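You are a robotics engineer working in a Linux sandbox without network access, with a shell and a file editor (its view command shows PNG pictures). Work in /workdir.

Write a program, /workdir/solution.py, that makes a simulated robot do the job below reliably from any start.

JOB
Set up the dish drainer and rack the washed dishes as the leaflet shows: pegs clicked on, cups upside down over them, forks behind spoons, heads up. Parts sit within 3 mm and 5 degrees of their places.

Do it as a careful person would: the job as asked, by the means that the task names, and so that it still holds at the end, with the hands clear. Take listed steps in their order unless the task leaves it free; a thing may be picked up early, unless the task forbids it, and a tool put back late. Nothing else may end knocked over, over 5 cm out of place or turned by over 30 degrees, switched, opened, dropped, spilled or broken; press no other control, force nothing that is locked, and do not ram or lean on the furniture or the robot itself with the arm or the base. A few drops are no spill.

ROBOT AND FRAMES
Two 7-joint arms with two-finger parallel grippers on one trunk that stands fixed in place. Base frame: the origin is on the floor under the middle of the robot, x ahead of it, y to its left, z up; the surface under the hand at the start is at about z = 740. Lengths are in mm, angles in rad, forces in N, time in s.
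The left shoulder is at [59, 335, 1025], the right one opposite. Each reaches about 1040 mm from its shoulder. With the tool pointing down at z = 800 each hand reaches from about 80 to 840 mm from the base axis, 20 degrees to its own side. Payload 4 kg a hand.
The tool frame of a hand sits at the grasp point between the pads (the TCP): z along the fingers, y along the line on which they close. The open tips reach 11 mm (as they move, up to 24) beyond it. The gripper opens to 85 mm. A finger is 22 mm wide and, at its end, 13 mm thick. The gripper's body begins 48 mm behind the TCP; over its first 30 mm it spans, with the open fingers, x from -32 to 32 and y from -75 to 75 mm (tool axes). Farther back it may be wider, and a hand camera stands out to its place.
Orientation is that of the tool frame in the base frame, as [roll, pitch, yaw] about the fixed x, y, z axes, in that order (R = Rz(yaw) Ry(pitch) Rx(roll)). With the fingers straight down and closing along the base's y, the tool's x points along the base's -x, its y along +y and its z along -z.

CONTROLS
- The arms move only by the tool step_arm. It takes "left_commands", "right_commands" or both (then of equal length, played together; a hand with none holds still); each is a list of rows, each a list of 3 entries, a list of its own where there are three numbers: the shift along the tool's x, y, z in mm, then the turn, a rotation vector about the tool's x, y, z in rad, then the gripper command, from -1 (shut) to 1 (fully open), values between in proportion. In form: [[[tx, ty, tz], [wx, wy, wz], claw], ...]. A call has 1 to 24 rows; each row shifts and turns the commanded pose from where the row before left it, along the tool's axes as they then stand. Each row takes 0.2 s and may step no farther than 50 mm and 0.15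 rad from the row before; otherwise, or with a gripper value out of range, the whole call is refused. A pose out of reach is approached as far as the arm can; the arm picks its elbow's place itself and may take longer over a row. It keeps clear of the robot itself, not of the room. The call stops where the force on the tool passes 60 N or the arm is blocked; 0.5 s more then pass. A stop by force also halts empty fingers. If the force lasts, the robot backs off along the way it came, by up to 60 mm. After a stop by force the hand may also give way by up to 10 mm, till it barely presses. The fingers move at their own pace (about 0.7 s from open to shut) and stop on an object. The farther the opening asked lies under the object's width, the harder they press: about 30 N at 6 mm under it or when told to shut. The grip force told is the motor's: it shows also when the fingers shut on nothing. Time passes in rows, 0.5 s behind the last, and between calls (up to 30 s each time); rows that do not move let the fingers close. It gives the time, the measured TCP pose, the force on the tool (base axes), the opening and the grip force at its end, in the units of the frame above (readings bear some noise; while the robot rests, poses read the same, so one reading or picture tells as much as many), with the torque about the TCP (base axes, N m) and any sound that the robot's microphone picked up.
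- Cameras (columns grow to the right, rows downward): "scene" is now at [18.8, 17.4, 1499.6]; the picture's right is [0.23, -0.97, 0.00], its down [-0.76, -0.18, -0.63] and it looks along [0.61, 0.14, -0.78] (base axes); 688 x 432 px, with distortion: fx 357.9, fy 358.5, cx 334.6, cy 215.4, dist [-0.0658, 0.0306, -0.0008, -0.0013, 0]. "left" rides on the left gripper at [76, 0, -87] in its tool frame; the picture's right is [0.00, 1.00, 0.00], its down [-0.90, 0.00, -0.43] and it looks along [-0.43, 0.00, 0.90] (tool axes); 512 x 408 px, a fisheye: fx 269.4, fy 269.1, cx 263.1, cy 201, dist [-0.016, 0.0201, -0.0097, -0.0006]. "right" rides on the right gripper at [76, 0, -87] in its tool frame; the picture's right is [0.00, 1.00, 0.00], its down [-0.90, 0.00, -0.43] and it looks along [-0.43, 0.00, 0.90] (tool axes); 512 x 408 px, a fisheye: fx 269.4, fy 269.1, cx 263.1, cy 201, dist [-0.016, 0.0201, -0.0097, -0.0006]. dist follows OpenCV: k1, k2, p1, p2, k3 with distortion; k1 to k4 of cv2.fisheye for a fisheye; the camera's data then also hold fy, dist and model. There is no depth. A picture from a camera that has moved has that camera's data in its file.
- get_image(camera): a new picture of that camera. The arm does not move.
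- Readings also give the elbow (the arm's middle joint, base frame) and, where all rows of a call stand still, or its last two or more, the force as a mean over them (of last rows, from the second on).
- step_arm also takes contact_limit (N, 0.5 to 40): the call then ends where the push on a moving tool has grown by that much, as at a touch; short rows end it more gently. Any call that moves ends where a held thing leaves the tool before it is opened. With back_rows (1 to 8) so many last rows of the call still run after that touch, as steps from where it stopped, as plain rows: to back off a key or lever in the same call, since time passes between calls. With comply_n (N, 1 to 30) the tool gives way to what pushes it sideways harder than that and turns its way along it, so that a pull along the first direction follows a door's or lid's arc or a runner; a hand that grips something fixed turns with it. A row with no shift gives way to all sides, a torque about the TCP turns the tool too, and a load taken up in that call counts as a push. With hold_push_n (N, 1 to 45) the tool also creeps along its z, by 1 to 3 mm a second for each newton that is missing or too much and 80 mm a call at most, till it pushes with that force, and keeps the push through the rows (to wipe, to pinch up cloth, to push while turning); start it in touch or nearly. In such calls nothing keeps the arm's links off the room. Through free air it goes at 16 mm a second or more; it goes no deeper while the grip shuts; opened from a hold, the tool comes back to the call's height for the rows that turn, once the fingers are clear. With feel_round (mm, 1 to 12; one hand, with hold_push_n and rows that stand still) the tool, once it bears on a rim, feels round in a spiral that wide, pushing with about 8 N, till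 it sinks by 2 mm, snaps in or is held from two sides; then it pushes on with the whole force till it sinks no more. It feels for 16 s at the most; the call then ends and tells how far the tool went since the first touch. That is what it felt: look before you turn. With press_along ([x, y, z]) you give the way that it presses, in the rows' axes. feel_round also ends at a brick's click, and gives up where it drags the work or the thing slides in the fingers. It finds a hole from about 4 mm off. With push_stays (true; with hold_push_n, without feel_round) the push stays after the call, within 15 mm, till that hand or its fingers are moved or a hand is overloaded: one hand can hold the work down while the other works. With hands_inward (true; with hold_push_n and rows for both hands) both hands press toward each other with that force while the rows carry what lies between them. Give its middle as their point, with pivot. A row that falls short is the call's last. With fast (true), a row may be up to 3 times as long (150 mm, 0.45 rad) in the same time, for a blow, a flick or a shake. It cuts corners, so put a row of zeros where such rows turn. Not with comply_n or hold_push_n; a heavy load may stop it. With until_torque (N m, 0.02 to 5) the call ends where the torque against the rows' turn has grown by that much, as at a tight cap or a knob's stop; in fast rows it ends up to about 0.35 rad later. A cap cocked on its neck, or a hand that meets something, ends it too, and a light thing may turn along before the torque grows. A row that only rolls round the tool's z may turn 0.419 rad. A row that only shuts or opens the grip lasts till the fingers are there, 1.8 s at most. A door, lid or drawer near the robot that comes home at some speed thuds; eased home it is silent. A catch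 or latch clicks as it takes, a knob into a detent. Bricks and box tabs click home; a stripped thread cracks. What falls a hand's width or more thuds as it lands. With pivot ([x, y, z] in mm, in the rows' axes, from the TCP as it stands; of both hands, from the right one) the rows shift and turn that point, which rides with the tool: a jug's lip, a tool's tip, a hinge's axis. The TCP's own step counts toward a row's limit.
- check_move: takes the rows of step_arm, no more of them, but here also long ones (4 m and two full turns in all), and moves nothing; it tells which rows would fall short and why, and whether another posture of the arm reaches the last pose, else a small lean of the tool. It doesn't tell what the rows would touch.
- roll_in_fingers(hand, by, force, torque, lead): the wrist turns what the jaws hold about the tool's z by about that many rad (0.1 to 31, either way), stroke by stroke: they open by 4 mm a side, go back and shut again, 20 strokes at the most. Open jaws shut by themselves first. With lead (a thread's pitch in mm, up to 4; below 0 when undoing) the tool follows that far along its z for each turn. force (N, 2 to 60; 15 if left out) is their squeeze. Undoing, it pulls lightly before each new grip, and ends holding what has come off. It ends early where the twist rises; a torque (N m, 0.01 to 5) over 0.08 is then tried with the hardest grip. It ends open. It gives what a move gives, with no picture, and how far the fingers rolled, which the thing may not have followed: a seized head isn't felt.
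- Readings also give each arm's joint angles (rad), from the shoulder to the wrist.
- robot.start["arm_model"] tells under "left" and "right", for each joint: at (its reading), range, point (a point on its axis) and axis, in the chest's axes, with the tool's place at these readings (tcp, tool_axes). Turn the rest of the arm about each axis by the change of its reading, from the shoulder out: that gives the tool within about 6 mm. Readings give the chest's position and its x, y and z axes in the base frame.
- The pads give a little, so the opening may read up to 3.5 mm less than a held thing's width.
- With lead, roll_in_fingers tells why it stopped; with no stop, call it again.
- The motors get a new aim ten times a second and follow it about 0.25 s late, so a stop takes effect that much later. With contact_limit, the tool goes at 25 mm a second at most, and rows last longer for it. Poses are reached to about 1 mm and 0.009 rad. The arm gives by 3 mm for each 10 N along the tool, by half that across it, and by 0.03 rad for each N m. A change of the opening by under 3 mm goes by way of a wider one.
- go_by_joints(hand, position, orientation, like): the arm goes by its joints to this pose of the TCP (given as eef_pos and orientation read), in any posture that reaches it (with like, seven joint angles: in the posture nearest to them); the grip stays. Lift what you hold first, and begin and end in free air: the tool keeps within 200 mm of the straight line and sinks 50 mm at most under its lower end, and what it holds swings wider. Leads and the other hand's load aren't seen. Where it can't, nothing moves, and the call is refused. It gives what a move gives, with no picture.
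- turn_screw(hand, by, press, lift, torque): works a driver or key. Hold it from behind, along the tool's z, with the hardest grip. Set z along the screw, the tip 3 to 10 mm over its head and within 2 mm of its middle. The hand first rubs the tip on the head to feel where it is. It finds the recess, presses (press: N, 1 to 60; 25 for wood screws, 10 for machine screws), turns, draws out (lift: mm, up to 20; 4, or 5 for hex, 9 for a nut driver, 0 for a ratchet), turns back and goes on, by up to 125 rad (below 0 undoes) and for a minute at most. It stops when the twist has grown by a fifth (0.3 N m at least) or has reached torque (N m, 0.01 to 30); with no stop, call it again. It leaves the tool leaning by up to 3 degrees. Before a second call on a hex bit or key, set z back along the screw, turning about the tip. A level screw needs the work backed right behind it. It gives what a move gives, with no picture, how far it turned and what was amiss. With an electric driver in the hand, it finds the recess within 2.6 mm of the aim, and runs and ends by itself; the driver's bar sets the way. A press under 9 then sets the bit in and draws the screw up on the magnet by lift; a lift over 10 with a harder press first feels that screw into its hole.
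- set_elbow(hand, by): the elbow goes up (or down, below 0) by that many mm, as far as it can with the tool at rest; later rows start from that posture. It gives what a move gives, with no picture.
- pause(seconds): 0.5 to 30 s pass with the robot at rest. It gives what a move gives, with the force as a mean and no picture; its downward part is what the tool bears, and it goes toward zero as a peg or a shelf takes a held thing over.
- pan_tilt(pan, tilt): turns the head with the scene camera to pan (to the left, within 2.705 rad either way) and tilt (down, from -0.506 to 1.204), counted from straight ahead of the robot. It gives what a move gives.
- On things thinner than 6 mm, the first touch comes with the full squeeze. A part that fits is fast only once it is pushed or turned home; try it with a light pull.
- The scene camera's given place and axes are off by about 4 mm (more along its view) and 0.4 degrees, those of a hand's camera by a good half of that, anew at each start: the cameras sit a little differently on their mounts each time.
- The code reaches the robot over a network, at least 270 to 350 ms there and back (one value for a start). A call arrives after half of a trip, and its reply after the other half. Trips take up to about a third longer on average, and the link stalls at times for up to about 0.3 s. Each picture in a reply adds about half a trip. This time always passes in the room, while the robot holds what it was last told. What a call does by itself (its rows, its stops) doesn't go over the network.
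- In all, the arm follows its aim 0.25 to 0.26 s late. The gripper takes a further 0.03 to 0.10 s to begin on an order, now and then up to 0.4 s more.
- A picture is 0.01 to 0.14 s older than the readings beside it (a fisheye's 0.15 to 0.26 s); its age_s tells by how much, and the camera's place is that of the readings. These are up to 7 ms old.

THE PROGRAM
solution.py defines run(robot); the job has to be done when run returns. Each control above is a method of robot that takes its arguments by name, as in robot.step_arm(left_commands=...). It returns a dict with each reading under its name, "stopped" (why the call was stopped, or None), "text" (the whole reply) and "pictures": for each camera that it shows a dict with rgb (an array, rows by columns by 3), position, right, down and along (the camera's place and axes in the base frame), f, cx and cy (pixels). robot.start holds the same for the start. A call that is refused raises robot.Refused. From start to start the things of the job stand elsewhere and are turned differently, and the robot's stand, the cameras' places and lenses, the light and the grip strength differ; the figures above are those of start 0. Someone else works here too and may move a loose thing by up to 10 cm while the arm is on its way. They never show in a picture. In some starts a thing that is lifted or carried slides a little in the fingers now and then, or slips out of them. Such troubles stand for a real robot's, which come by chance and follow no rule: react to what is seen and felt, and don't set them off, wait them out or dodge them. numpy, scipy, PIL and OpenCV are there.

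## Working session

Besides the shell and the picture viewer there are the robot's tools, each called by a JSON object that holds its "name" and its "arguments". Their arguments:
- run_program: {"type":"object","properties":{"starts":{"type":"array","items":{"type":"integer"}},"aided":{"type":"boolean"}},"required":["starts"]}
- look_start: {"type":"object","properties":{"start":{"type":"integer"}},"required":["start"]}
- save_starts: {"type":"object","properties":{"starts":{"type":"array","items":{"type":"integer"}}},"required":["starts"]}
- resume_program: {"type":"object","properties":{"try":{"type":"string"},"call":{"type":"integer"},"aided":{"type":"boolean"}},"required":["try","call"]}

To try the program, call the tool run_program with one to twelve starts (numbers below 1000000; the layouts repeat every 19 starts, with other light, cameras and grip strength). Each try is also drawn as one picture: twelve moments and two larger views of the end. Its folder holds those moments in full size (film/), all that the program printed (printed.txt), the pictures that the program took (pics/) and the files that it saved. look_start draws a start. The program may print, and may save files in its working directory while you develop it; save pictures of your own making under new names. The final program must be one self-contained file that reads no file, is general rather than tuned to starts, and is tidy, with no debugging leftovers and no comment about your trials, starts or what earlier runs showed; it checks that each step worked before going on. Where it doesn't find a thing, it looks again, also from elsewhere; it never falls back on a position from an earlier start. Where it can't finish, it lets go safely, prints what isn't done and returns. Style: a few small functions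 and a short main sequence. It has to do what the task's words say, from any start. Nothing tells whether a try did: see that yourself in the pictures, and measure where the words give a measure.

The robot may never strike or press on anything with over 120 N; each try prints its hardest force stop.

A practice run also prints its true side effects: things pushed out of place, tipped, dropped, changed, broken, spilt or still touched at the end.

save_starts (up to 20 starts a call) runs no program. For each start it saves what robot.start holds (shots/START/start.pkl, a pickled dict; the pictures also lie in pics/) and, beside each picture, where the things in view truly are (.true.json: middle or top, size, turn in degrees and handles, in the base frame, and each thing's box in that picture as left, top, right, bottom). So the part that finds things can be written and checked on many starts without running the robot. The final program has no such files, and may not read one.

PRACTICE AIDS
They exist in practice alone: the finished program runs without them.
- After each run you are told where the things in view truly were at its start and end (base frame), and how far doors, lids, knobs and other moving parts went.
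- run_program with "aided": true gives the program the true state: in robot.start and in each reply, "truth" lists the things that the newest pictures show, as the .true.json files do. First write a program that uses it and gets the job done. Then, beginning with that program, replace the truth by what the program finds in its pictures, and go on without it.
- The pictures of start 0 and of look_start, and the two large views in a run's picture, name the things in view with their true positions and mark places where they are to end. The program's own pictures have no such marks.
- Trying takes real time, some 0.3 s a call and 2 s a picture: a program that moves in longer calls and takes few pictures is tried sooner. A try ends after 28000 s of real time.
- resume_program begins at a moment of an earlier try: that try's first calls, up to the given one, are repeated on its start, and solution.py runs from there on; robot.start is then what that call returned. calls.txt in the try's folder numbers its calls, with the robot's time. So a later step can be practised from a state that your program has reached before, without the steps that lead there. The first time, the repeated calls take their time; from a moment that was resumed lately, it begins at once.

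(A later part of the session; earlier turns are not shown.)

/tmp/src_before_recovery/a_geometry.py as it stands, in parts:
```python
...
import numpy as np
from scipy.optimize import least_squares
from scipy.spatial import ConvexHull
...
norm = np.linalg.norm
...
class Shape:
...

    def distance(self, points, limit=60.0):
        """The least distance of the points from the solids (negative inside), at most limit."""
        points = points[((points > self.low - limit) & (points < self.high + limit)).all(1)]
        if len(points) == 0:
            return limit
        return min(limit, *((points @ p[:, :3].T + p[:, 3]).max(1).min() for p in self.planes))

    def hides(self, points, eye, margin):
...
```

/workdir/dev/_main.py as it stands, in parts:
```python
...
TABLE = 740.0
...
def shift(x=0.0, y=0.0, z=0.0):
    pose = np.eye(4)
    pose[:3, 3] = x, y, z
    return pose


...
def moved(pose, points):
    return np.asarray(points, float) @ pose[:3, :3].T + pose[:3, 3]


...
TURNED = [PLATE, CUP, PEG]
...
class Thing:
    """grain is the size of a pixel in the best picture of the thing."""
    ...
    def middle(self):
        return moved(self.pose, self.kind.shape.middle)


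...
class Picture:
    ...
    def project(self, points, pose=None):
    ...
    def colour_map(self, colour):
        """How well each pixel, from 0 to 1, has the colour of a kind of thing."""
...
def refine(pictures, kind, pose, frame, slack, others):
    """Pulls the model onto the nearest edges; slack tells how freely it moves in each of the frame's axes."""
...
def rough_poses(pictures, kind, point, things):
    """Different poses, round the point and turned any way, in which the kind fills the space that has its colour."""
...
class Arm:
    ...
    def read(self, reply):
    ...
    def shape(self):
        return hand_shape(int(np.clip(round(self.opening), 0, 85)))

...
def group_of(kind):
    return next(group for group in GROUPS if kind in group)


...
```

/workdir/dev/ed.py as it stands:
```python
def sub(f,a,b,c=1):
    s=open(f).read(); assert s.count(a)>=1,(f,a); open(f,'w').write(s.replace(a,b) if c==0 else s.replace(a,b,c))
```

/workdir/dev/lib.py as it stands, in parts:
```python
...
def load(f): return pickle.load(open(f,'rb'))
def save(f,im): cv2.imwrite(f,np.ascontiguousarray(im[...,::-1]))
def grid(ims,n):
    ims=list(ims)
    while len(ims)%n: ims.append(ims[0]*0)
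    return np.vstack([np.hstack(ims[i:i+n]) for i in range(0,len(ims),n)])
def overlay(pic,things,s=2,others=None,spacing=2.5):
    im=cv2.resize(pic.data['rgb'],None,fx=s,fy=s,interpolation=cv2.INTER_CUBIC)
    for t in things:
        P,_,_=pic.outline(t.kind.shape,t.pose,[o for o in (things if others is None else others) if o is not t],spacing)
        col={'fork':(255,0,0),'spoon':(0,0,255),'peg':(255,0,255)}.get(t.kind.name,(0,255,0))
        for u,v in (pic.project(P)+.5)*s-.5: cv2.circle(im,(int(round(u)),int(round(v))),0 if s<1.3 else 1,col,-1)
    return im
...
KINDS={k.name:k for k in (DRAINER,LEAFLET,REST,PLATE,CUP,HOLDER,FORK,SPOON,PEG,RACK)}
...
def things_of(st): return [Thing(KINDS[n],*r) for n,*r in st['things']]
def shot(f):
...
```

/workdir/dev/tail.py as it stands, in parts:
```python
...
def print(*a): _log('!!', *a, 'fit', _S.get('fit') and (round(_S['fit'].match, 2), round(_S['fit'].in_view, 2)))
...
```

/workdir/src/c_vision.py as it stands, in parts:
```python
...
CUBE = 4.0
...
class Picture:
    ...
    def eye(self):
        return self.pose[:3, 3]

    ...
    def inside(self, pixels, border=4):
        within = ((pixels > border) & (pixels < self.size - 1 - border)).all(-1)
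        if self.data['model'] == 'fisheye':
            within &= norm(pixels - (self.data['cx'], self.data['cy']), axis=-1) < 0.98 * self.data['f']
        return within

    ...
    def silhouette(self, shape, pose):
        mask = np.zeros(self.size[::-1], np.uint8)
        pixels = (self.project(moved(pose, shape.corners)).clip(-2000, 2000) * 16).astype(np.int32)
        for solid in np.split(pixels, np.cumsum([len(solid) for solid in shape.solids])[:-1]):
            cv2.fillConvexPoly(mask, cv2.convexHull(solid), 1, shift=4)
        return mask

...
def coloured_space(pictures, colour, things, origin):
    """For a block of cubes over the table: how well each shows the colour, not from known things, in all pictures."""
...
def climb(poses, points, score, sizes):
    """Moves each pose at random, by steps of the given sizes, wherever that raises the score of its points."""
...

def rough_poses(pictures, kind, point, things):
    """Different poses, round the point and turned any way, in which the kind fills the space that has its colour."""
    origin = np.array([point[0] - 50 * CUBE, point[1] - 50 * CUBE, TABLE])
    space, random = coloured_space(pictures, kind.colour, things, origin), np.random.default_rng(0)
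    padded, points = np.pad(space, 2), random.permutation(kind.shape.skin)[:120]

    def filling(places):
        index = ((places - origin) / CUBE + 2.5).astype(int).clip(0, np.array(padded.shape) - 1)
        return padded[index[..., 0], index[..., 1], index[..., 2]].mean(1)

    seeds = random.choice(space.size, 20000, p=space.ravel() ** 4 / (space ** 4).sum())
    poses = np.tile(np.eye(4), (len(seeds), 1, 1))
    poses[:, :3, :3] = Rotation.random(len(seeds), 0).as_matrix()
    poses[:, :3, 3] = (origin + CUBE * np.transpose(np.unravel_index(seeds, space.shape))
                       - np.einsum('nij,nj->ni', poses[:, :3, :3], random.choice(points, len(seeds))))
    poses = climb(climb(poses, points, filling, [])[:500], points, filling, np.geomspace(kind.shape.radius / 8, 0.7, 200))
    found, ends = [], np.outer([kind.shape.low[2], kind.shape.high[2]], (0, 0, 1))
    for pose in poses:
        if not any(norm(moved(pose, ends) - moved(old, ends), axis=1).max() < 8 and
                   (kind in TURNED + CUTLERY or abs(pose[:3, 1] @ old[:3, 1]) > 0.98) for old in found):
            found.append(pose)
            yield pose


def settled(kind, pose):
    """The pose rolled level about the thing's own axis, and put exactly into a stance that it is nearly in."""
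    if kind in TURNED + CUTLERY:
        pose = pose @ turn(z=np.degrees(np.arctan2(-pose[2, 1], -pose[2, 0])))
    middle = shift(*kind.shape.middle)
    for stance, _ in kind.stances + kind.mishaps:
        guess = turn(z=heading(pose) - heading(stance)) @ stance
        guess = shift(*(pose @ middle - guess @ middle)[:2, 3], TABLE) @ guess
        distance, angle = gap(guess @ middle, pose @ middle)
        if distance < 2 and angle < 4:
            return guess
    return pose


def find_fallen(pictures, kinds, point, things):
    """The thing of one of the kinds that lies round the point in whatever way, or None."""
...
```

{"name": "run_program", "arguments": {"starts": [4,9]}}

```text
start 4: the program ran to its end; ended at 1072 s after 373 calls; force stops 0; side effects: none; picture: runs/023_start4/film.png
truly, at the start (base frame, mm): dish drainer middle [594.0, 137.0, 752.0], turned -94.0 degrees; plate rack middle [407.0, 210.0, 778.0], turned -93.0 degrees; small plate middle [445.0, 413.0, 752.0], turned -92.0 degrees; small plate middle [469.0, 605.0, 752.0], turned -145.0 degrees; small plate middle [654.0, 410.0, 752.0], turned 115.0 degrees; small plate middle [655.0, 596.0, 752.0], turned -89.0 degrees; juice cup middle [545.0, -84.0, 776.0], turned -95.0 degrees; juice cup middle [583.0, -215.0, 776.0], turned -92.0 degrees; juice cup middle [588.0, -325.0, 776.0], turned -87.0 degrees; juice cup middle [692.0, -259.0, 776.0], turned -99.0 degrees; cutlery holder middle [666.0, -112.0, 779.0], turned -26.0 degrees; fork middle [428.0, -156.0, 758.0], turned 98.0 degrees; fork middle [445.0, -281.0, 758.0], turned 98.0 degrees; fork middle [450.0, -322.0, 758.0], turned 98.0 degrees; spoon middle [433.0, -197.0, 758.0], turned 98.0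 degrees; spoon middle [439.0, -239.0, 758.0], turned 98.0 degrees
truly, at the end (base frame, mm): 
 on purpose fit ((0.58), (0.61))
[231 696s] FALLEN plate near [621. 597. 875.] -> None 8s
[246 733s]    ~ step_arm {}  ['heard: thud']
[248 736s] !! dropped on purpose fit ((0.89), (0.3))
[260 778s] FALLEN peg near [443.  -6. 871.] -> None 7s
[275 810s]    ~ step_arm {}  ['heard: thud']
[277 813s] !! dropped on purpose fit ((0.8), (0.98))
[288 846s] FALLEN cup near [ 687. -255.  878.] -> None 7s
[299 873s] !! the fork does not sit in the fingers as it should fit ((0.14), (0.23))
[311 907s] FALLEN fork near [ 453. -322.  797.] -> None 9s
[324 938s]    STOP right at [ 588.2 -324.   906.1] rel [ 0.3 -0.6 -0.5 -0.   0.1  0. ] F [0.  0.3 0.3] open 0.0
[328 946s] !! dropped on purpose fit ((0.59), (0.9))
[339 980s] FALLEN cup near [ 597. -292.  883.] -> None 5s
[356 1015s] !! dropped on purpose fit ((0.65), (0.62))
[368 1052s] FALLEN plate near [462. 577. 880.] -> None 7s
[373 1072s] FINISHED

start 9: the program ran to its end; ended at 1396 s after 429 calls; force stops 0; side effects: none; picture: runs/023_start9/film.png
truly, at the start (base frame, mm): dish drainer middle [630.0, 52.0, 752.0], turned -92.0 degrees; plate rack middle [444.0, 188.0, 778.0], turned -89.0 degrees; small plate middle [475.0, 345.0, 752.0], turned -90.0 degrees; small plate middle [455.0, 522.0, 752.0], turned -50.0 degrees; small plate middle [680.0, 386.0, 752.0], turned -180.0 degrees; small plate middle [720.0, 572.0, 752.0], turned -32.0 degrees; juice cup middle [617.0, -180.0, 776.0], turned 97.0 degrees; juice cup middle [599.0, -277.0, 776.0], turned -93.0 degrees; juice cup middle [577.0, -388.0, 776.0], turned -106.0 degrees; juice cup middle [700.0, -324.0, 776.0], turned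 -108.0 degrees; cutlery holder middle [823.0, -175.0, 779.0], turned 51.0 degrees; fork middle [424.0, -191.0, 758.0], turned 93.0 degrees; fork middle [430.0, -317.0, 758.0], turned 93.0 degrees; fork middle [433.0, -359.0, 758.0], turned 93.0 degrees; spoon middle [426.0, -233.0, 758.0], turned 93.0 degrees; spoon middle [428.0, -275.0, 758.0], turned 93.0 degrees
truly, at the end (base frame, mm): dish drainer middle [630.0, 52.0, 752.0], turned -92.0 degrees; plate rack middle [380.0, 165.0, 778.0], turned -115.0 degrees; small plate middle [476.0, 290.0, 752.0], turned -99.0 degrees; small plate middle [455.0, 522.0, 752.0], turned -50.0 degrees; small plate middle [666.0, 342.0, 752.0], turned -178.0 degrees; small plate middle [720.0, 572.0, 752.0], turned -32.0 degrees; juice cup middle [613.0, -45.0, 774.0], turned 118.0 degrees; juice cup middle [599.0, -277.0, 776.0], turned -93.0 degrees; juice cup middle [598.0, -340.0, 776.0], turned -90.0 degrees; juice cup middle [678.0, -365.0, 766.0], turned 153.0 degrees; cutlery holder middle [776.0, -150.0, 779.0], turned 24.0 degrees; fork middle [426.0, -189.0, 758.0], turned 90.0 degrees; fork middle [464.0, -248.0, 754.0], turned 94.0 degrees; fork middle [433.0, -354.0, 758.0], turned 115.0 degrees; spoon middle [427.0, -234.0, 758.0], turned 100.0 degrees; spoon middle [428.0, -278.0, 758.0], turned 86.0 degrees
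854s] FALLEN cutlery holder near [ 789. -133.  883.] -> None 7s
[267 896s] !! dropped on purpose fit ((0.62), (0.64))
[279 942s] FALLEN plate near [662. 366. 890.] -> None 7s
[293 975s]    ~ step_arm {}  ['heard: thud']
[295 978s] !! dropped on purpose fit ((0.95), (0.16))
[306 1010s] FALLEN peg near [486.  64. 870.] -> None 4s
[321 1040s]    ~ step_arm {}  ['heard: thud']
[323 1043s] !! dropped on purpose fit ((0.65), (0.67))
[335 1095s] FALLEN cup near [ 695. -294.  879.] -> None 6s
[351 1143s]    ~ step_arm {}  ['heard: thud']
[353 1146s] !! dropped on purpose fit ((0.93), (0.57))
[364 1210s] FALLEN fork near [ 425. -189.  847.] -> None 12s
[382 1251s] !! dropped on purpose fit ((0.89), (0.64))
[393 1296s] FALLEN cup near [ 624. -108.  882.] -> None 9s
[412 1339s] !! dropped on purpose fit ((0.51), (0.62))
[424 1376s] FALLEN plate near [490. 286. 887.] -> None 7s
[429 1395s] FINISHED
```

```bash
cd /workdir; grep -h "FALLEN\|DROP\|left the" runs/023_start*/log.txt | cut -c1-150 | head -60; cat > dev/ff.py <<'E'
from lib import *
import _main as M, os
def case(f):
    d=load(f); run=os.path.dirname(f); pics=[shot(f'{run}/p{c:04d}.pkl') for c in d['calls']]
    kind=KINDS[d['kind']]; return pics,group_of(kind),d['point'],things_of(d['state'])
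def crop(pic,im,s,point,half=110):
    u,v=(pic.project(point)*s).astype(int); h=int(half*s)
    return cv2.getRectSubPix(im,(2*h,2*h),(float(u),float(v)))
E
python - <<'E'
import sys; sys.path.insert(0,'dev')
from ff import *
fs=sorted(glob.glob('runs/023_start*/ff*.pkl')); print(len(fs))
pics,group,pt,things=case(fs[0])
for pose in itertools.islice(rough_poses(pics,group[0],pt,things),5):
    f=refine(pics,group[0],pose,shift(*moved(pose,group[0].shape.middle)),np.full(6,10),things)
    print(moved(pose,group[0].shape.middle),pose[2,:3],f.match,f.in_view)
save('out/a.png',grid([p.data['rgb'] for p in pics]+[np.dstack([(p.colour_map(group[0].colour)*255).astype(np.uint8)]*3) for p in pics],3))
E
```

```text
[43 169s] FALLEN cup near [ 578. -214.  776.] -> None 10s
[61 229s] DROP peg@[484. -59. 870.] tilt 21
[75 270s] FALLEN peg near [484. -59. 870.] -> None 9s
[88 305s] DROP fork@[ 463. -254.  842.] tilt 13
[102 343s] FALLEN fork near [ 463. -254.  842.] -> None 12s
[125 411s] DROP plate rack@[450. 193. 877.] tilt 2
[139 449s] FALLEN plate rack near [449. 194. 876.] -> None 14s
[155 494s] DROP spoon@[ 446. -162.  846.] tilt 22
[170 540s] FALLEN fork near [ 446. -163.  847.] -> None 10s
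[185 578s] DROP cutlery holder@[666. -72. 883.] tilt 31
[199 616s] FALLEN cutlery holder near [666. -72. 883.] -> None 6s
[215 650s] DROP plate@[639. 583. 842.] tilt 18
[231 696s] FALLEN plate near [621. 597. 875.] -> None 8s
[245 731s] DROP peg@[443.  -6. 871.] tilt 19
[260 778s] FALLEN peg near [443.  -6. 871.] -> None 7s
[274 808s] DROP cup@[ 687. -255.  877.] tilt 12
[288 846s] FALLEN cup near [ 687. -255.  878.] -> None 7s
[300 875s]    ~ step_arm {} stopped in row 1 (right hand): the held thing left the tool []
[311 907s] FALLEN fork near [ 453. -322.  797.] -> None 9s
[324 938s]    ~ step_arm {} stopped in row 4 (right hand): the held thing left the tool []
[325 940s] DROP cup@[ 597. -293.  883.] tilt 40
[339 980s] FALLEN cup near [ 597. -292.  883.] -> None 5s
[352 1009s] DROP plate@[467. 551. 851.] tilt 23
[368 1052s] FALLEN plate near [462. 577. 880.] -> None 7s
[46 179s] FALLEN cup near [ 593. -273.  776.] -> None 10s
[60 242s] FALLEN cup near [ 593. -272.  776.] -> None 9s
[81 307s] DROP peg@[ 421. -116.  871.] tilt 21
[95 346s] FALLEN peg near [ 421. -116.  871.] -> None 8s
[109 381s] DROP fork@[ 465. -254.  844.] tilt 7
[123 420s] FALLEN fork near [ 465. -254.  844.] -> None 13s
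[139 460s] DROP cup@[ 602. -353.  881.] tilt 40
[153 515s] FALLEN cup near [ 603. -353.  881.] -> None 5s
[168 552s] DROP plate rack@[462. 181. 888.] tilt 22
[183 592s] FALLEN plate rack near [462. 181. 888.] -> None 13s
[197 630s] DROP spoon@[ 453. -365.  844.] tilt 3
[212 696s] FALLEN fork near [ 453. -366.  844.] -> None 10s
[218 756s] FALLEN fork near [ 433. -359.  758.] -> None 11s
[234 805s] DROP cutlery holder@[ 789. -133.  883.] tilt 32
[248 854s] FALLEN cutlery holder near [ 789. -133.  883.] -> None 7s
[263 889s] DROP plate@[667. 332. 869.] tilt 14
[279 942s] FALLEN plate near [662. 366. 890.] -> None 7s
[292 973s] DROP peg@[486.  64. 870.] tilt 8
[306 1010s] FALLEN peg near [486.  64. 870.] -> None 4s
[320 1038s] DROP cup@[ 695. -294.  879.] tilt 19
[335 1095s] FALLEN cup near [ 695. -294.  879.] -> None 6s
[350 1141s] DROP fork@[ 425. -188.  847.] tilt 5
[364 1210s] FALLEN fork near [ 425. -189.  847.] -> None 12s
[379 1246s] DROP cup@[ 624. -109.  882.] tilt 42
[393 1296s] FALLEN cup near [ 624. -108.  882.] -> None 9s
[408 1332s] DROP plate@[489. 320. 864.] tilt 6
[424 1376s] FALLEN plate near [490. 286. 887.] -> None 7s
27
[ 496.1  -174.67  839.41] [0.11 0.79 0.6 ] 0.17907661626724736 0.94541910331384
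[ 464.63 -351.53  821.98] [-0.87  0.48 -0.15] 0.269404844487542 0.7667769050571862
[ 523.12 -382.28  848.89] [-0.4   0.72 -0.57] 0.09178661894115187 0.3989071038251366
[ 568.04 -140.31  847.33] [-0.42 -0.77  0.47] 0.14677231477108116 0.93513369553638
[587.14 -79.45 797.91] [ 0.53 -0.54 -0.65] 0.28037302087896365 0.6799014706341114
```

View /workdir/out/a.png

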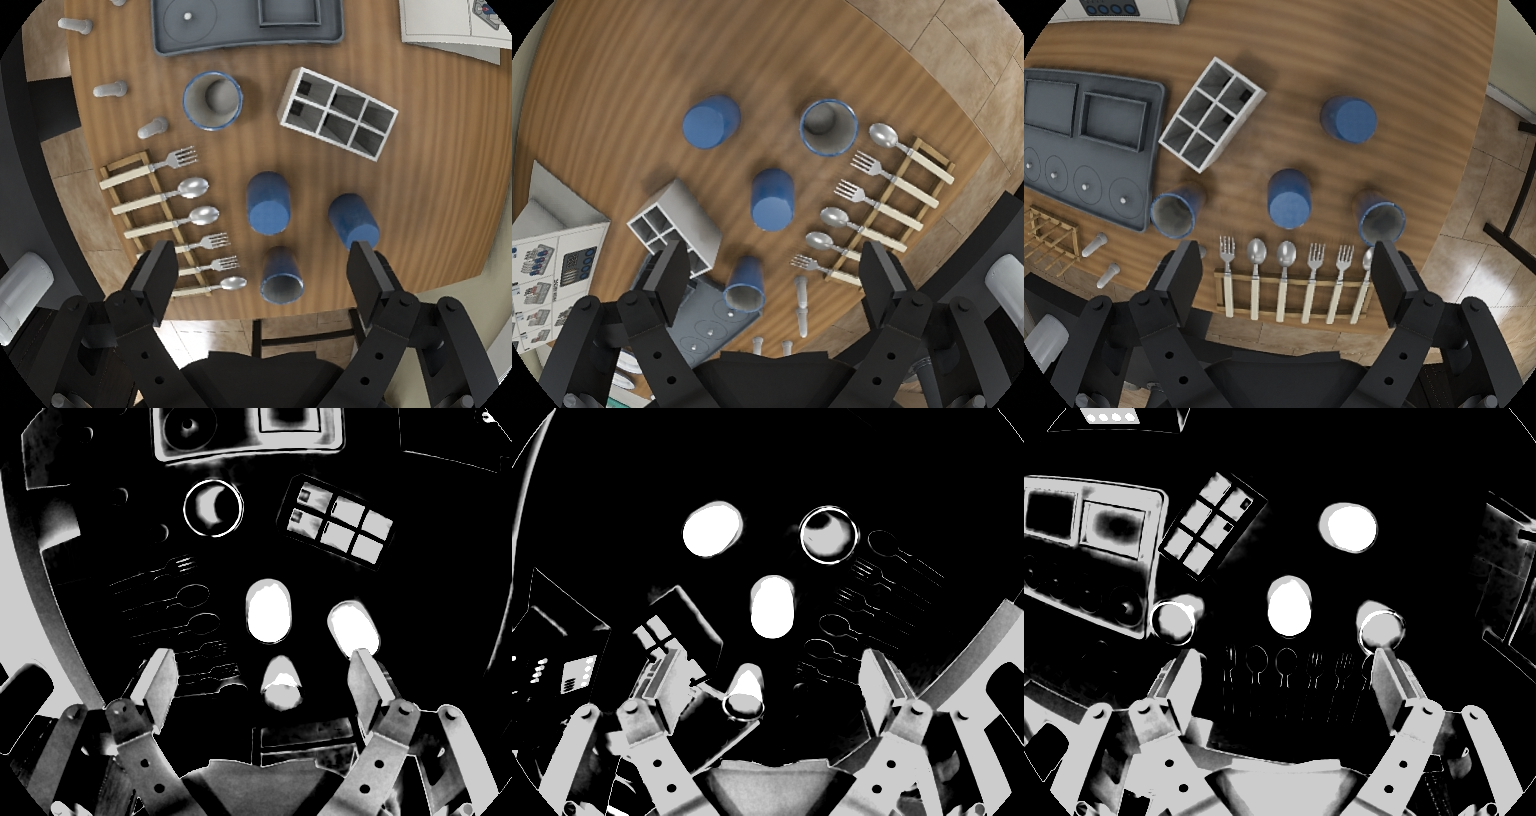

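```bash
cd /workdir; python - <<'E'
import sys; sys.path.insert(0,'dev')
from ed import sub
C='src/c_vision.py'
sub(C,'''        pixels = (self.project(moved(pose, shape.corners)).clip(-2000, 2000) * 16).astype(np.int32)
        for solid in np.split(pixels, np.cumsum([len(solid) for solid in shape.solids])[:-1]):
            cv2.fillConvexPoly(mask, cv2.convexHull(solid), 1, shift=4)
''','''        corners = moved(pose, shape.corners)
        pixels = np.c_[self.project(corners).clip(-2000, 2000) * 16, (corners - self.eye) @ self.pose[:3, 2]].astype(np.int32)
        for solid in np.split(pixels, np.cumsum([len(solid) for solid in shape.solids])[:-1]):
            if solid[:, 2].min() > 0:
                cv2.fillConvexPoly(mask, cv2.convexHull(solid[:, :2].copy()), 1, shift=4)
''')
E
cat >> dev/ff.py <<'E'
def run_case(f,show=True):
    pics,group,pt,things=case(f); t0=time.time(); fits=[]
    rf=M.refine
    def rec(*a):
        r=rf(*a); fits.append((r,a[1])); return r
    M.refine=rec; th=M.find_fallen(pics,group,pt,things); M.refine=rf
    fits=[x for i,x in enumerate(fits) if i%2]; order=sorted(range(len(fits)),key=lambda i:-fits[i][0].match)[:3]
    print(f[5:],group[0].name,'->',th and (th.kind.name,th.middle.round().tolist(),th.pose[2,:3].round(2).tolist()),' '.join(f'#{i}:{fits[i][0].match:.2f}/{fits[i][0].in_view:.2f}' for i in order),f'{time.time()-t0:.0f}s',flush=True)
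    best=th or Thing(fits[order[0]][1],fits[order[0]][0].pose)
    c=best.middle if th else np.r_[pt[:2],TABLE+20]
    ims=[cv2.resize(crop(p,overlay(p,[best],1.5,things,3),1.5,c,70 if th else 150),(200,200),interpolation=cv2.INTER_AREA) for p in pics]
    im=np.hstack(ims); cv2.putText(im,f[9:]+' '+('ok' if th else 'NONE'),(3,12),0,.45,(255,255,0)); return im
if __name__=='__main__':
    fs=sorted(glob.glob(sys.argv[1])); 
    if len(sys.argv)>3: fs=[f for f in fs if any(a in f for a in sys.argv[3:])]
    save(f'out/{sys.argv[2]}.png',grid([run_case(f) for f in fs],3 if len(fs)>4 else 1))
E
python -c "import sys; sys.path.insert(0,'dev'); import lib"; (python dev/ff.py 'runs/023_start4/ff*' a > /tmp/d1.txt 2>&1 & sleep 2; python dev/ff.py 'runs/023_start9/ff*' b > /tmp/d2.txt 2>&1; wait); cat /tmp/d1.txt /tmp/d2.txt
```

```text
023_start4/ff0043_21.pkl cup -> ('cup', [583.0, -215.0, 776.0], [0.0, 0.0, -1.0]) #11:0.93/1.00 #0:0.93/1.00 #10:0.93/1.00 7s
023_start4/ff0075_22.pkl peg -> ('peg', [491.0, -50.0, 770.0], [0.0, 0.0, 1.0]) #1:0.96/0.94 #3:0.96/0.94 #0:0.96/0.94 5s
023_start4/ff0102_21.pkl fork -> None #18:0.32/0.69 #0:0.32/0.74 #1:0.31/0.75 8s
023_start4/ff0139_20.pkl plate rack -> ('plate rack', [453.0, 186.0, 788.0], [-0.31, -0.0, 0.95]) #1:0.90/1.00 #0:0.90/1.00 #4:0.89/1.00 11s
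023_start4/ff0170_19.pkl fork -> None #22:0.37/0.94 #14:0.36/0.95 #1:0.35/0.93 10s
023_start4/ff0199_18.pkl cutlery holder -> ('cutlery holder', [661.0, -146.0, 769.0], [1.0, 0.0, 0.01]) #3:0.96/0.96 #6:0.96/0.96 #1:0.68/0.95 5s
023_start4/ff0231_17.pkl plate -> None #6:0.53/0.90 #1:0.52/0.90 #9:0.51/0.91 5s
023_start4/ff0260_16.pkl peg -> None #11:0.29/0.71 #2:0.27/0.76 #8:0.25/0.76 4s
023_start4/ff0288_15.pkl cup -> ('cup', [721.0, -323.0, 765.0], [-1.0, 0.0, 0.09]) #6:0.91/0.96 #5:0.37/0.89 #3:0.36/0.92 4s
023_start4/ff0311_14.pkl fork -> None #6:0.29/0.98 #9:0.28/0.99 #10:0.28/0.96 6s
023_start4/ff0339_13.pkl cup -> ('cup', [609.0, -414.0, 765.0], [-1.0, 0.0, 0.09]) #9:0.90/0.97 #11:0.89/0.97 #10:0.47/1.00 4s
023_start4/ff0368_12.pkl plate -> None #8:0.52/0.89 #2:0.51/0.87 #7:0.49/0.86 4s
023_start9/ff0046_21.pkl cup -> ('cup', [599.0, -277.0, 776.0], [0.0, 0.0, -1.0]) #1:0.91/1.00 #0:0.91/1.00 #11:0.91/1.00 6s
023_start9/ff0060_21.pkl cup -> ('cup', [599.0, -277.0, 776.0], [0.0, 0.0, -1.0]) #0:0.93/1.00 #7:0.92/1.00 #8:0.92/1.00 5s
023_start9/ff0095_22.pkl peg -> None #0:0.24/0.84 #1:0.23/0.84 #5:0.22/1.00 5s
023_start9/ff0123_21.pkl fork -> None #0:0.25/0.67 #8:0.23/0.58 #5:0.21/0.58 7s
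023_start9/ff0153_20.pkl cup -> ('cup', [594.0, -340.0, 778.0], [-0.12, 0.0, 0.99]) #0:0.66/0.96 #3:0.64/0.94 #2:0.62/0.97 5s
023_start9/ff0183_19.pkl plate rack -> ('plate rack', [406.0, 211.0, 778.0], [0.0, 0.0, 1.0]) #0:0.92/1.00 #4:0.70/0.95 #1:0.70/1.00 12s
023_start9/ff0212_17.pkl fork -> None #20:0.17/0.96 #21:0.17/0.98 #12:0.16/0.98 6s
023_start9/ff0218_17.pkl fork -> None #18:0.07/0.74 #8:0.07/0.73 #19:0.07/0.73 6s
023_start9/ff0248_16.pkl cutlery holder -> ('cutlery holder', [776.0, -150.0, 779.0], [0.0, 0.0, 1.0]) #1:0.94/1.00 #3:0.94/1.00 #2:0.92/1.00 6s
023_start9/ff0279_15.pkl plate -> ('plate', [666.0, 343.0, 751.0], [0.0, 0.0, 1.0]) #11:0.99/1.00 #7:0.99/1.00 #2:0.99/1.00 5s
023_start9/ff0306_14.pkl peg -> ('peg', [429.0, 73.0, 748.0], [-1.0, 0.0, -0.09]) #0:0.88/0.98 #11:0.55/1.00 #7:0.54/1.00 5s
023_start9/ff0335_13.pkl cup -> ('cup', [678.0, -365.0, 765.0], [-1.0, 0.0, 0.09]) #7:0.91/0.98 #0:0.90/0.97 #6:0.90/0.97 4s
023_start9/ff0364_12.pkl fork -> None #6:0.22/0.80 #7:0.20/0.81 #9:0.19/0.86 6s
023_start9/ff0393_11.pkl cup -> None #2:0.45/0.90 #8:0.41/0.96 #5:0.39/1.00 5s
023_start9/ff0424_10.pkl plate -> ('plate', [476.0, 290.0, 751.0], [0.0, 0.0, 1.0]) #3:0.98/1.00 #6:0.96/1.00 #7:0.83/1.00 4s
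```

View /workdir/out/a.png

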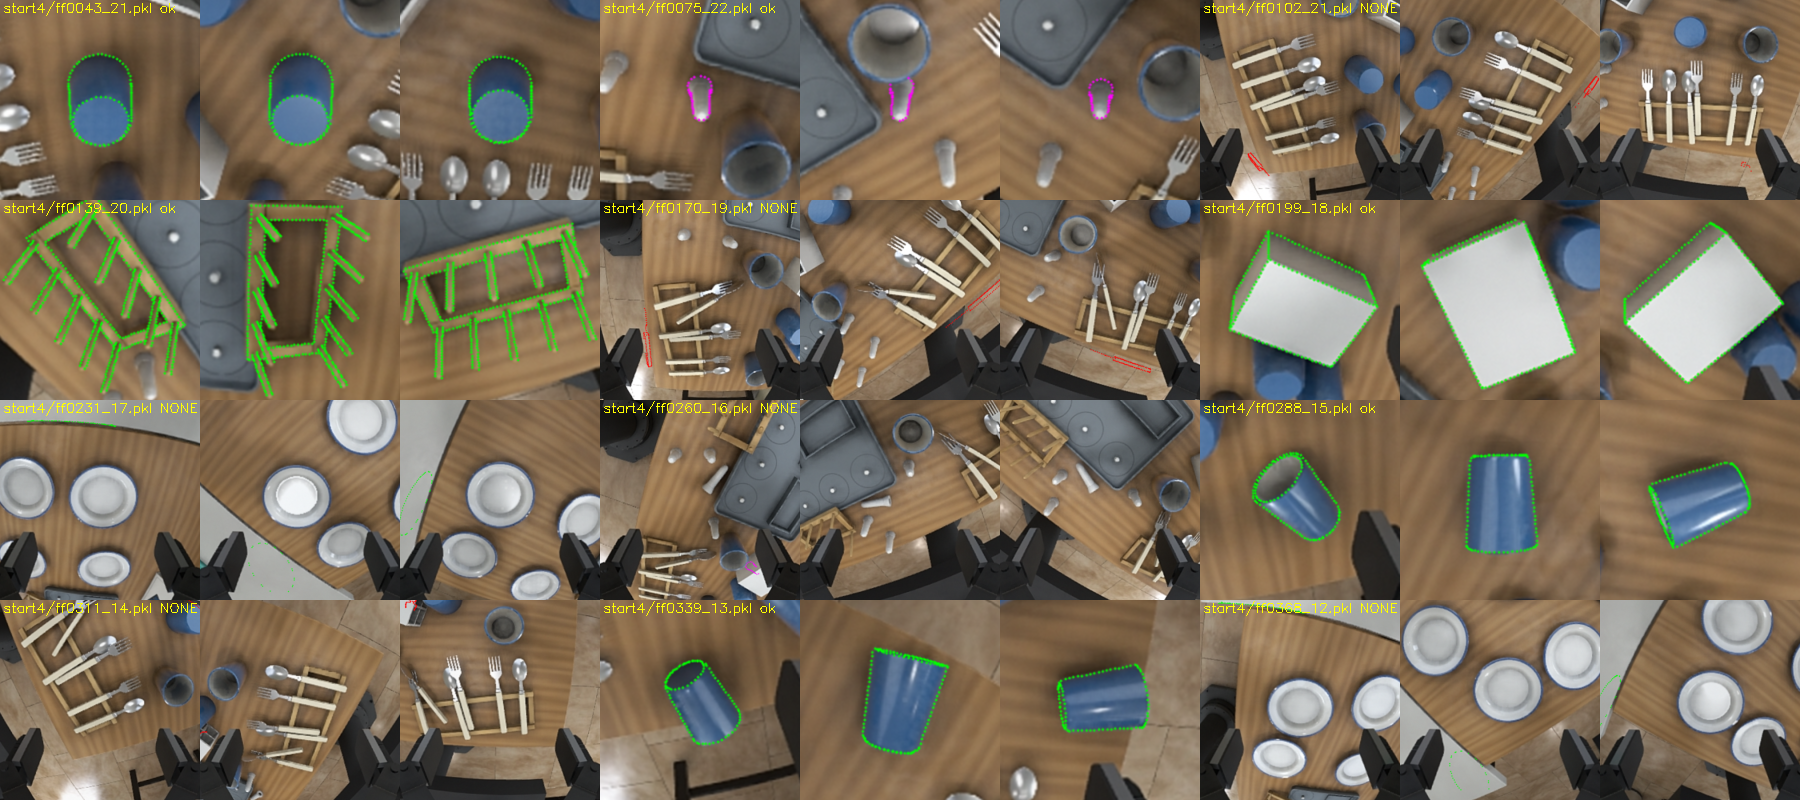

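View /workdir/out/b.png

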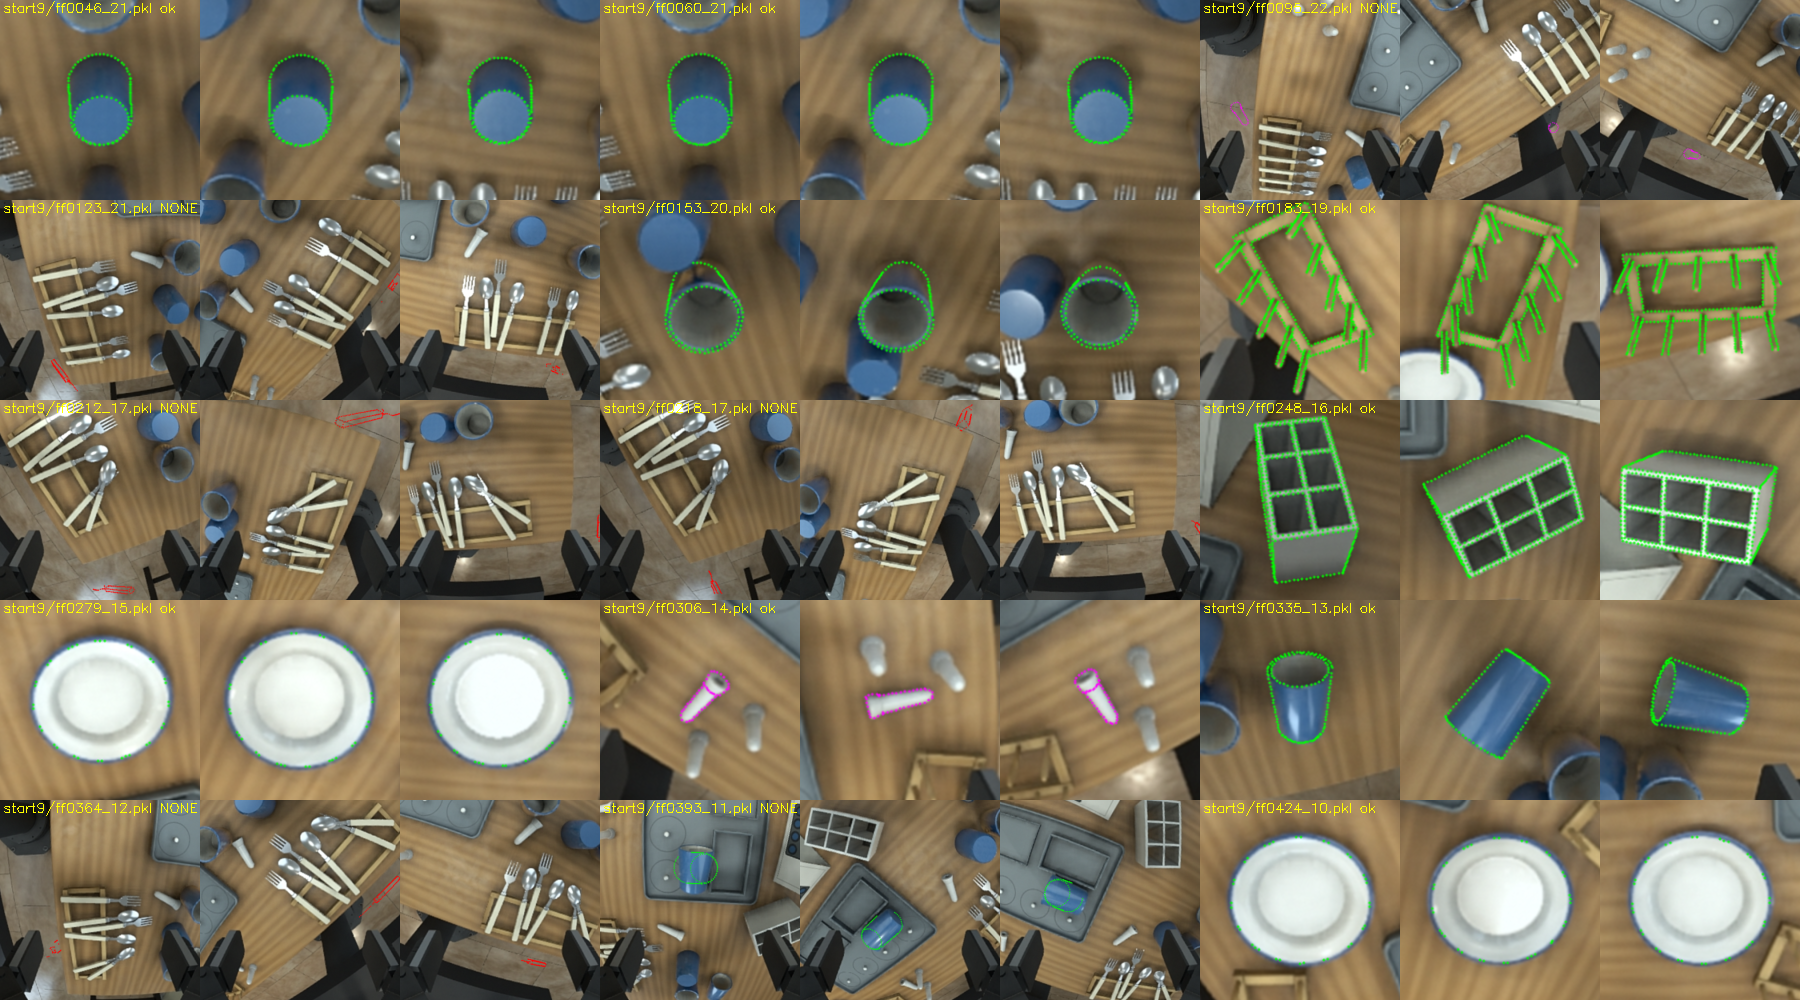

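```bash
cd /workdir; python - <<'E'
import sys; sys.path.insert(0,'dev')
from ed import sub
C='src/c_vision.py'; A='src/a_geometry.py'
sub(A,'''    def distance(self, points, limit=60.0):
        """The least distance of the points from the solids (negative inside), at most limit."""
        points = points[((points > self.low - limit) & (points < self.high + limit)).all(1)]
        if len(points) == 0:
            return limit
        return min(limit, *((points @ p[:, :3].T + p[:, 3]).max(1).min() for p in self.planes))
''','''    def distances(self, points):
        """The distances of the points from the solids, negative inside."""
        return np.min([(points @ planes[:, :3].T + planes[:, 3]).max(1) for planes in self.planes], axis=0)

    def distance(self, points, limit=60.0):
        """The least of the distances, or the limit."""
        points = points[((points > self.low - limit) & (points < self.high + limit)).all(1)]
        return min(limit, self.distances(points).min()) if len(points) else limit
''')
s=open(C).read()
a=s.index('def rough_poses('); b=s.index('def settled(')
s=s[:a]+'''def rough_poses(pictures, kind, point, things):
    """Different poses, round the point and turned any way, in which the kind just fills a space that has its colour."""
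    origin, shape = np.array([point[0] - 50 * CUBE, point[1] - 50 * CUBE, TABLE]), kind.shape
    space, random = coloured_space(pictures, kind.colour, things, origin), np.random.default_rng(0)
    floored, around = np.pad(space, ((0, 0), (0, 0), (2, 0))), random.uniform(shape.low - 9, shape.high + 9, (9000, 3))
    points = np.r_[random.choice(shape.skin, 100), random.choice(around[np.abs(shape.distances(around) - 7) < 2], 100)]
    weights = np.repeat([1, -0.8], 100)

    def filling(places):
        index = ((places - origin) / CUBE + (0.5, 0.5, 2.5)).astype(int).clip(0, np.array(floored.shape) - 1)
        return floored[index[..., 0], index[..., 1], index[..., 2]] @ weights

    odds = ((space - gaussian_filter(space, shape.radius / 3 / CUBE, mode='nearest')).clip(0) ** 3).ravel() + 1e-9
    seeds = origin + CUBE * np.transpose(np.unravel_index(random.choice(space.size, 15000, p=odds / odds.sum()), space.shape))
    poses = np.tile(np.eye(4), (len(seeds), 1, 1))
    poses[:, :3, :3] = Rotation.random(len(seeds), 0).as_matrix()
    poses[:, :3, 3] = seeds - np.einsum('nij,nj->ni', poses[:, :3, :3], random.choice(shape.skin, len(seeds)))
    poses = climb(climb(poses, points, filling, [])[:400], points, filling, np.geomspace(shape.radius / 8, 0.7, 200))
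    found, ends = [], np.outer([shape.low[2], shape.high[2]], (0, 0, 1))
    for pose in poses:
        if not any(norm(moved(pose, ends) - moved(old, ends), axis=1).max() < 8 + shape.radius / 10 and
                   (kind in TURNED or abs(pose[:3, 1] @ old[:3, 1]) > 0.9) for old in found):
            found.append(pose)
            yield pose


'''+s[b:]
open(C,'w').write(s)
sub(A,"from scipy.optimize","from scipy.ndimage import gaussian_filter\nfrom scipy.optimize")
E
cat > /tmp/ffall.sh <<'E'
cd /workdir; python -c "import sys; sys.path.insert(0,'dev'); import lib"; (python dev/ff.py 'runs/023_start4/ff*' a $@ > /tmp/d1.txt 2>&1 & sleep 2; python dev/ff.py 'runs/023_start9/ff*' b $@ > /tmp/d2.txt 2>&1; wait); cat /tmp/d1.txt /tmp/d2.txt | cut -c5-
E
bash /tmp/ffall.sh
```

```text
start4/ff0043_21.pkl cup -> ('cup', [583.0, -215.0, 776.0], [0.0, 0.0, -1.0]) #2:0.93/1.00 #11:0.92/1.00 #3:0.92/1.00 7s
start4/ff0075_22.pkl peg -> ('peg', [491.0, -50.0, 770.0], [0.0, 0.0, 1.0]) #10:0.96/0.94 #0:0.96/0.94 #4:0.96/0.94 8s
start4/ff0102_21.pkl fork -> ('fork', [493.0, 19.0, 803.0], [-0.99, -0.0, -0.14]) #4:0.61/0.62 #5:0.56/0.61 #17:0.51/0.75 14s
start4/ff0139_20.pkl plate rack -> ('plate rack', [453.0, 186.0, 788.0], [0.31, 0.0, 0.95]) #0:0.89/1.00 #3:0.68/0.99 #11:0.68/0.99 13s
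start4/ff0170_19.pkl fork -> ('fork', [461.0, -248.0, 764.0], [-1.0, -0.0, 0.06]) #10:0.71/0.96 #0:0.70/0.92 #1:0.69/0.91 14s
start4/ff0199_18.pkl cutlery holder -> ('cutlery holder', [661.0, -146.0, 769.0], [-1.0, -0.0, 0.0]) #1:0.96/0.96 #0:0.68/0.95 #4:0.51/0.97 7s
start4/ff0231_17.pkl plate -> ('plate', [627.0, 600.0, 751.0], [0.0, 0.0, 1.0]) #5:0.97/1.00 #1:0.75/1.00 #4:0.69/1.00 7s
start4/ff0260_16.pkl peg -> ('peg', [491.0, -50.0, 770.0], [0.0, 0.0, 1.0]) #7:0.96/0.99 #1:0.96/0.99 #0:0.89/0.97 7s
start4/ff0288_15.pkl cup -> ('cup', [721.0, -323.0, 765.0], [-1.0, 0.0, 0.09]) #1:0.92/0.96 #10:0.92/0.96 #0:0.91/0.96 7s
start4/ff0311_14.pkl fork -> ('fork', [460.0, -320.0, 758.0], [-1.0, 0.0, 0.0]) #16:0.61/0.97 #17:0.60/0.97 #13:0.44/0.26 13s
start4/ff0339_13.pkl cup -> ('cup', [721.0, -323.0, 765.0], [-1.0, 0.0, 0.09]) #0:0.93/0.96 #9:0.92/0.96 #4:0.90/0.97 8s
start4/ff0368_12.pkl plate -> ('plate', [466.0, 556.0, 751.0], [0.0, 0.0, 1.0]) #9:0.98/1.00 #0:0.81/1.00 #3:0.47/1.00 9s
start9/ff0046_21.pkl cup -> ('cup', [599.0, -277.0, 776.0], [0.0, 0.0, -1.0]) #0:0.92/1.00 #2:0.92/1.00 #8:0.91/1.00 7s
start9/ff0060_21.pkl cup -> ('cup', [599.0, -277.0, 776.0], [0.0, 0.0, -1.0]) #3:0.93/1.00 #4:0.93/1.00 #10:0.93/1.00 7s
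start9/ff0095_22.pkl peg -> ('peg', [561.0, -188.0, 748.0], [-1.0, 0.0, -0.09]) #4:0.95/0.86 #7:0.94/0.88 #8:0.94/0.87 8s
start9/ff0123_21.pkl fork -> ('fork', [464.0, -248.0, 753.0], [-0.99, 0.0, -0.15]) #18:0.85/0.98 #19:0.76/0.98 #16:0.59/0.97 14s
start9/ff0153_20.pkl cup -> ('cup', [594.0, -340.0, 777.0], [-0.12, -0.0, 0.99]) #7:0.65/0.97 #4:0.38/0.87 #2:0.38/0.96 7s
start9/ff0183_19.pkl plate rack -> ('plate rack', [406.0, 211.0, 778.0], [0.0, 0.0, 1.0]) #0:0.92/1.00 #1:0.63/0.94 #2:0.57/0.95 13s
start9/ff0212_17.pkl fork -> ('fork', [458.0, -249.0, 759.0], [-1.0, 0.0, -0.07]) #8:0.67/0.98 #9:0.67/0.98 #16:0.64/0.90 10s
start9/ff0218_17.pkl fork -> ('fork', [465.0, -249.0, 756.0], [-0.99, 0.0, -0.12]) #4:0.68/0.95 #5:0.68/0.94 #14:0.65/0.96 11s
start9/ff0248_16.pkl cutlery holder -> ('cutlery holder', [776.0, -150.0, 779.0], [0.0, 0.0, 1.0]) #0:0.94/1.00 #1:0.91/1.00 #9:0.60/1.00 10s
start9/ff0279_15.pkl plate -> ('plate', [666.0, 343.0, 751.0], [0.0, 0.0, 1.0]) #4:0.99/1.00 #5:0.99/1.00 #8:0.99/1.00 9s
start9/ff0306_14.pkl peg -> ('peg', [429.0, 73.0, 748.0], [-1.0, 0.0, -0.09]) #3:0.89/0.98 #5:0.89/0.98 #0:0.88/0.98 9s
start9/ff0335_13.pkl cup -> ('cup', [678.0, -365.0, 765.0], [-1.0, 0.0, 0.09]) #1:0.90/0.97 #0:0.90/0.97 #2:0.90/0.97 8s
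start9/ff0364_12.pkl fork -> ('fork', [458.0, -248.0, 761.0], [-0.99, -0.0, -0.15]) #4:0.63/0.98 #5:0.63/0.98 #0:0.61/0.96 11s
start9/ff0393_11.pkl cup -> ('cup', [613.0, -44.0, 774.0], [-1.0, -0.0, 0.09]) #0:0.91/0.98 #4:0.91/0.98 #1:0.45/0.89 7s
start9/ff0424_10.pkl plate -> ('plate', [476.0, 290.0, 751.0], [0.0, 0.0, 1.0]) #9:0.98/1.00 #11:0.96/0.95 #7:0.80/0.96 7s
```

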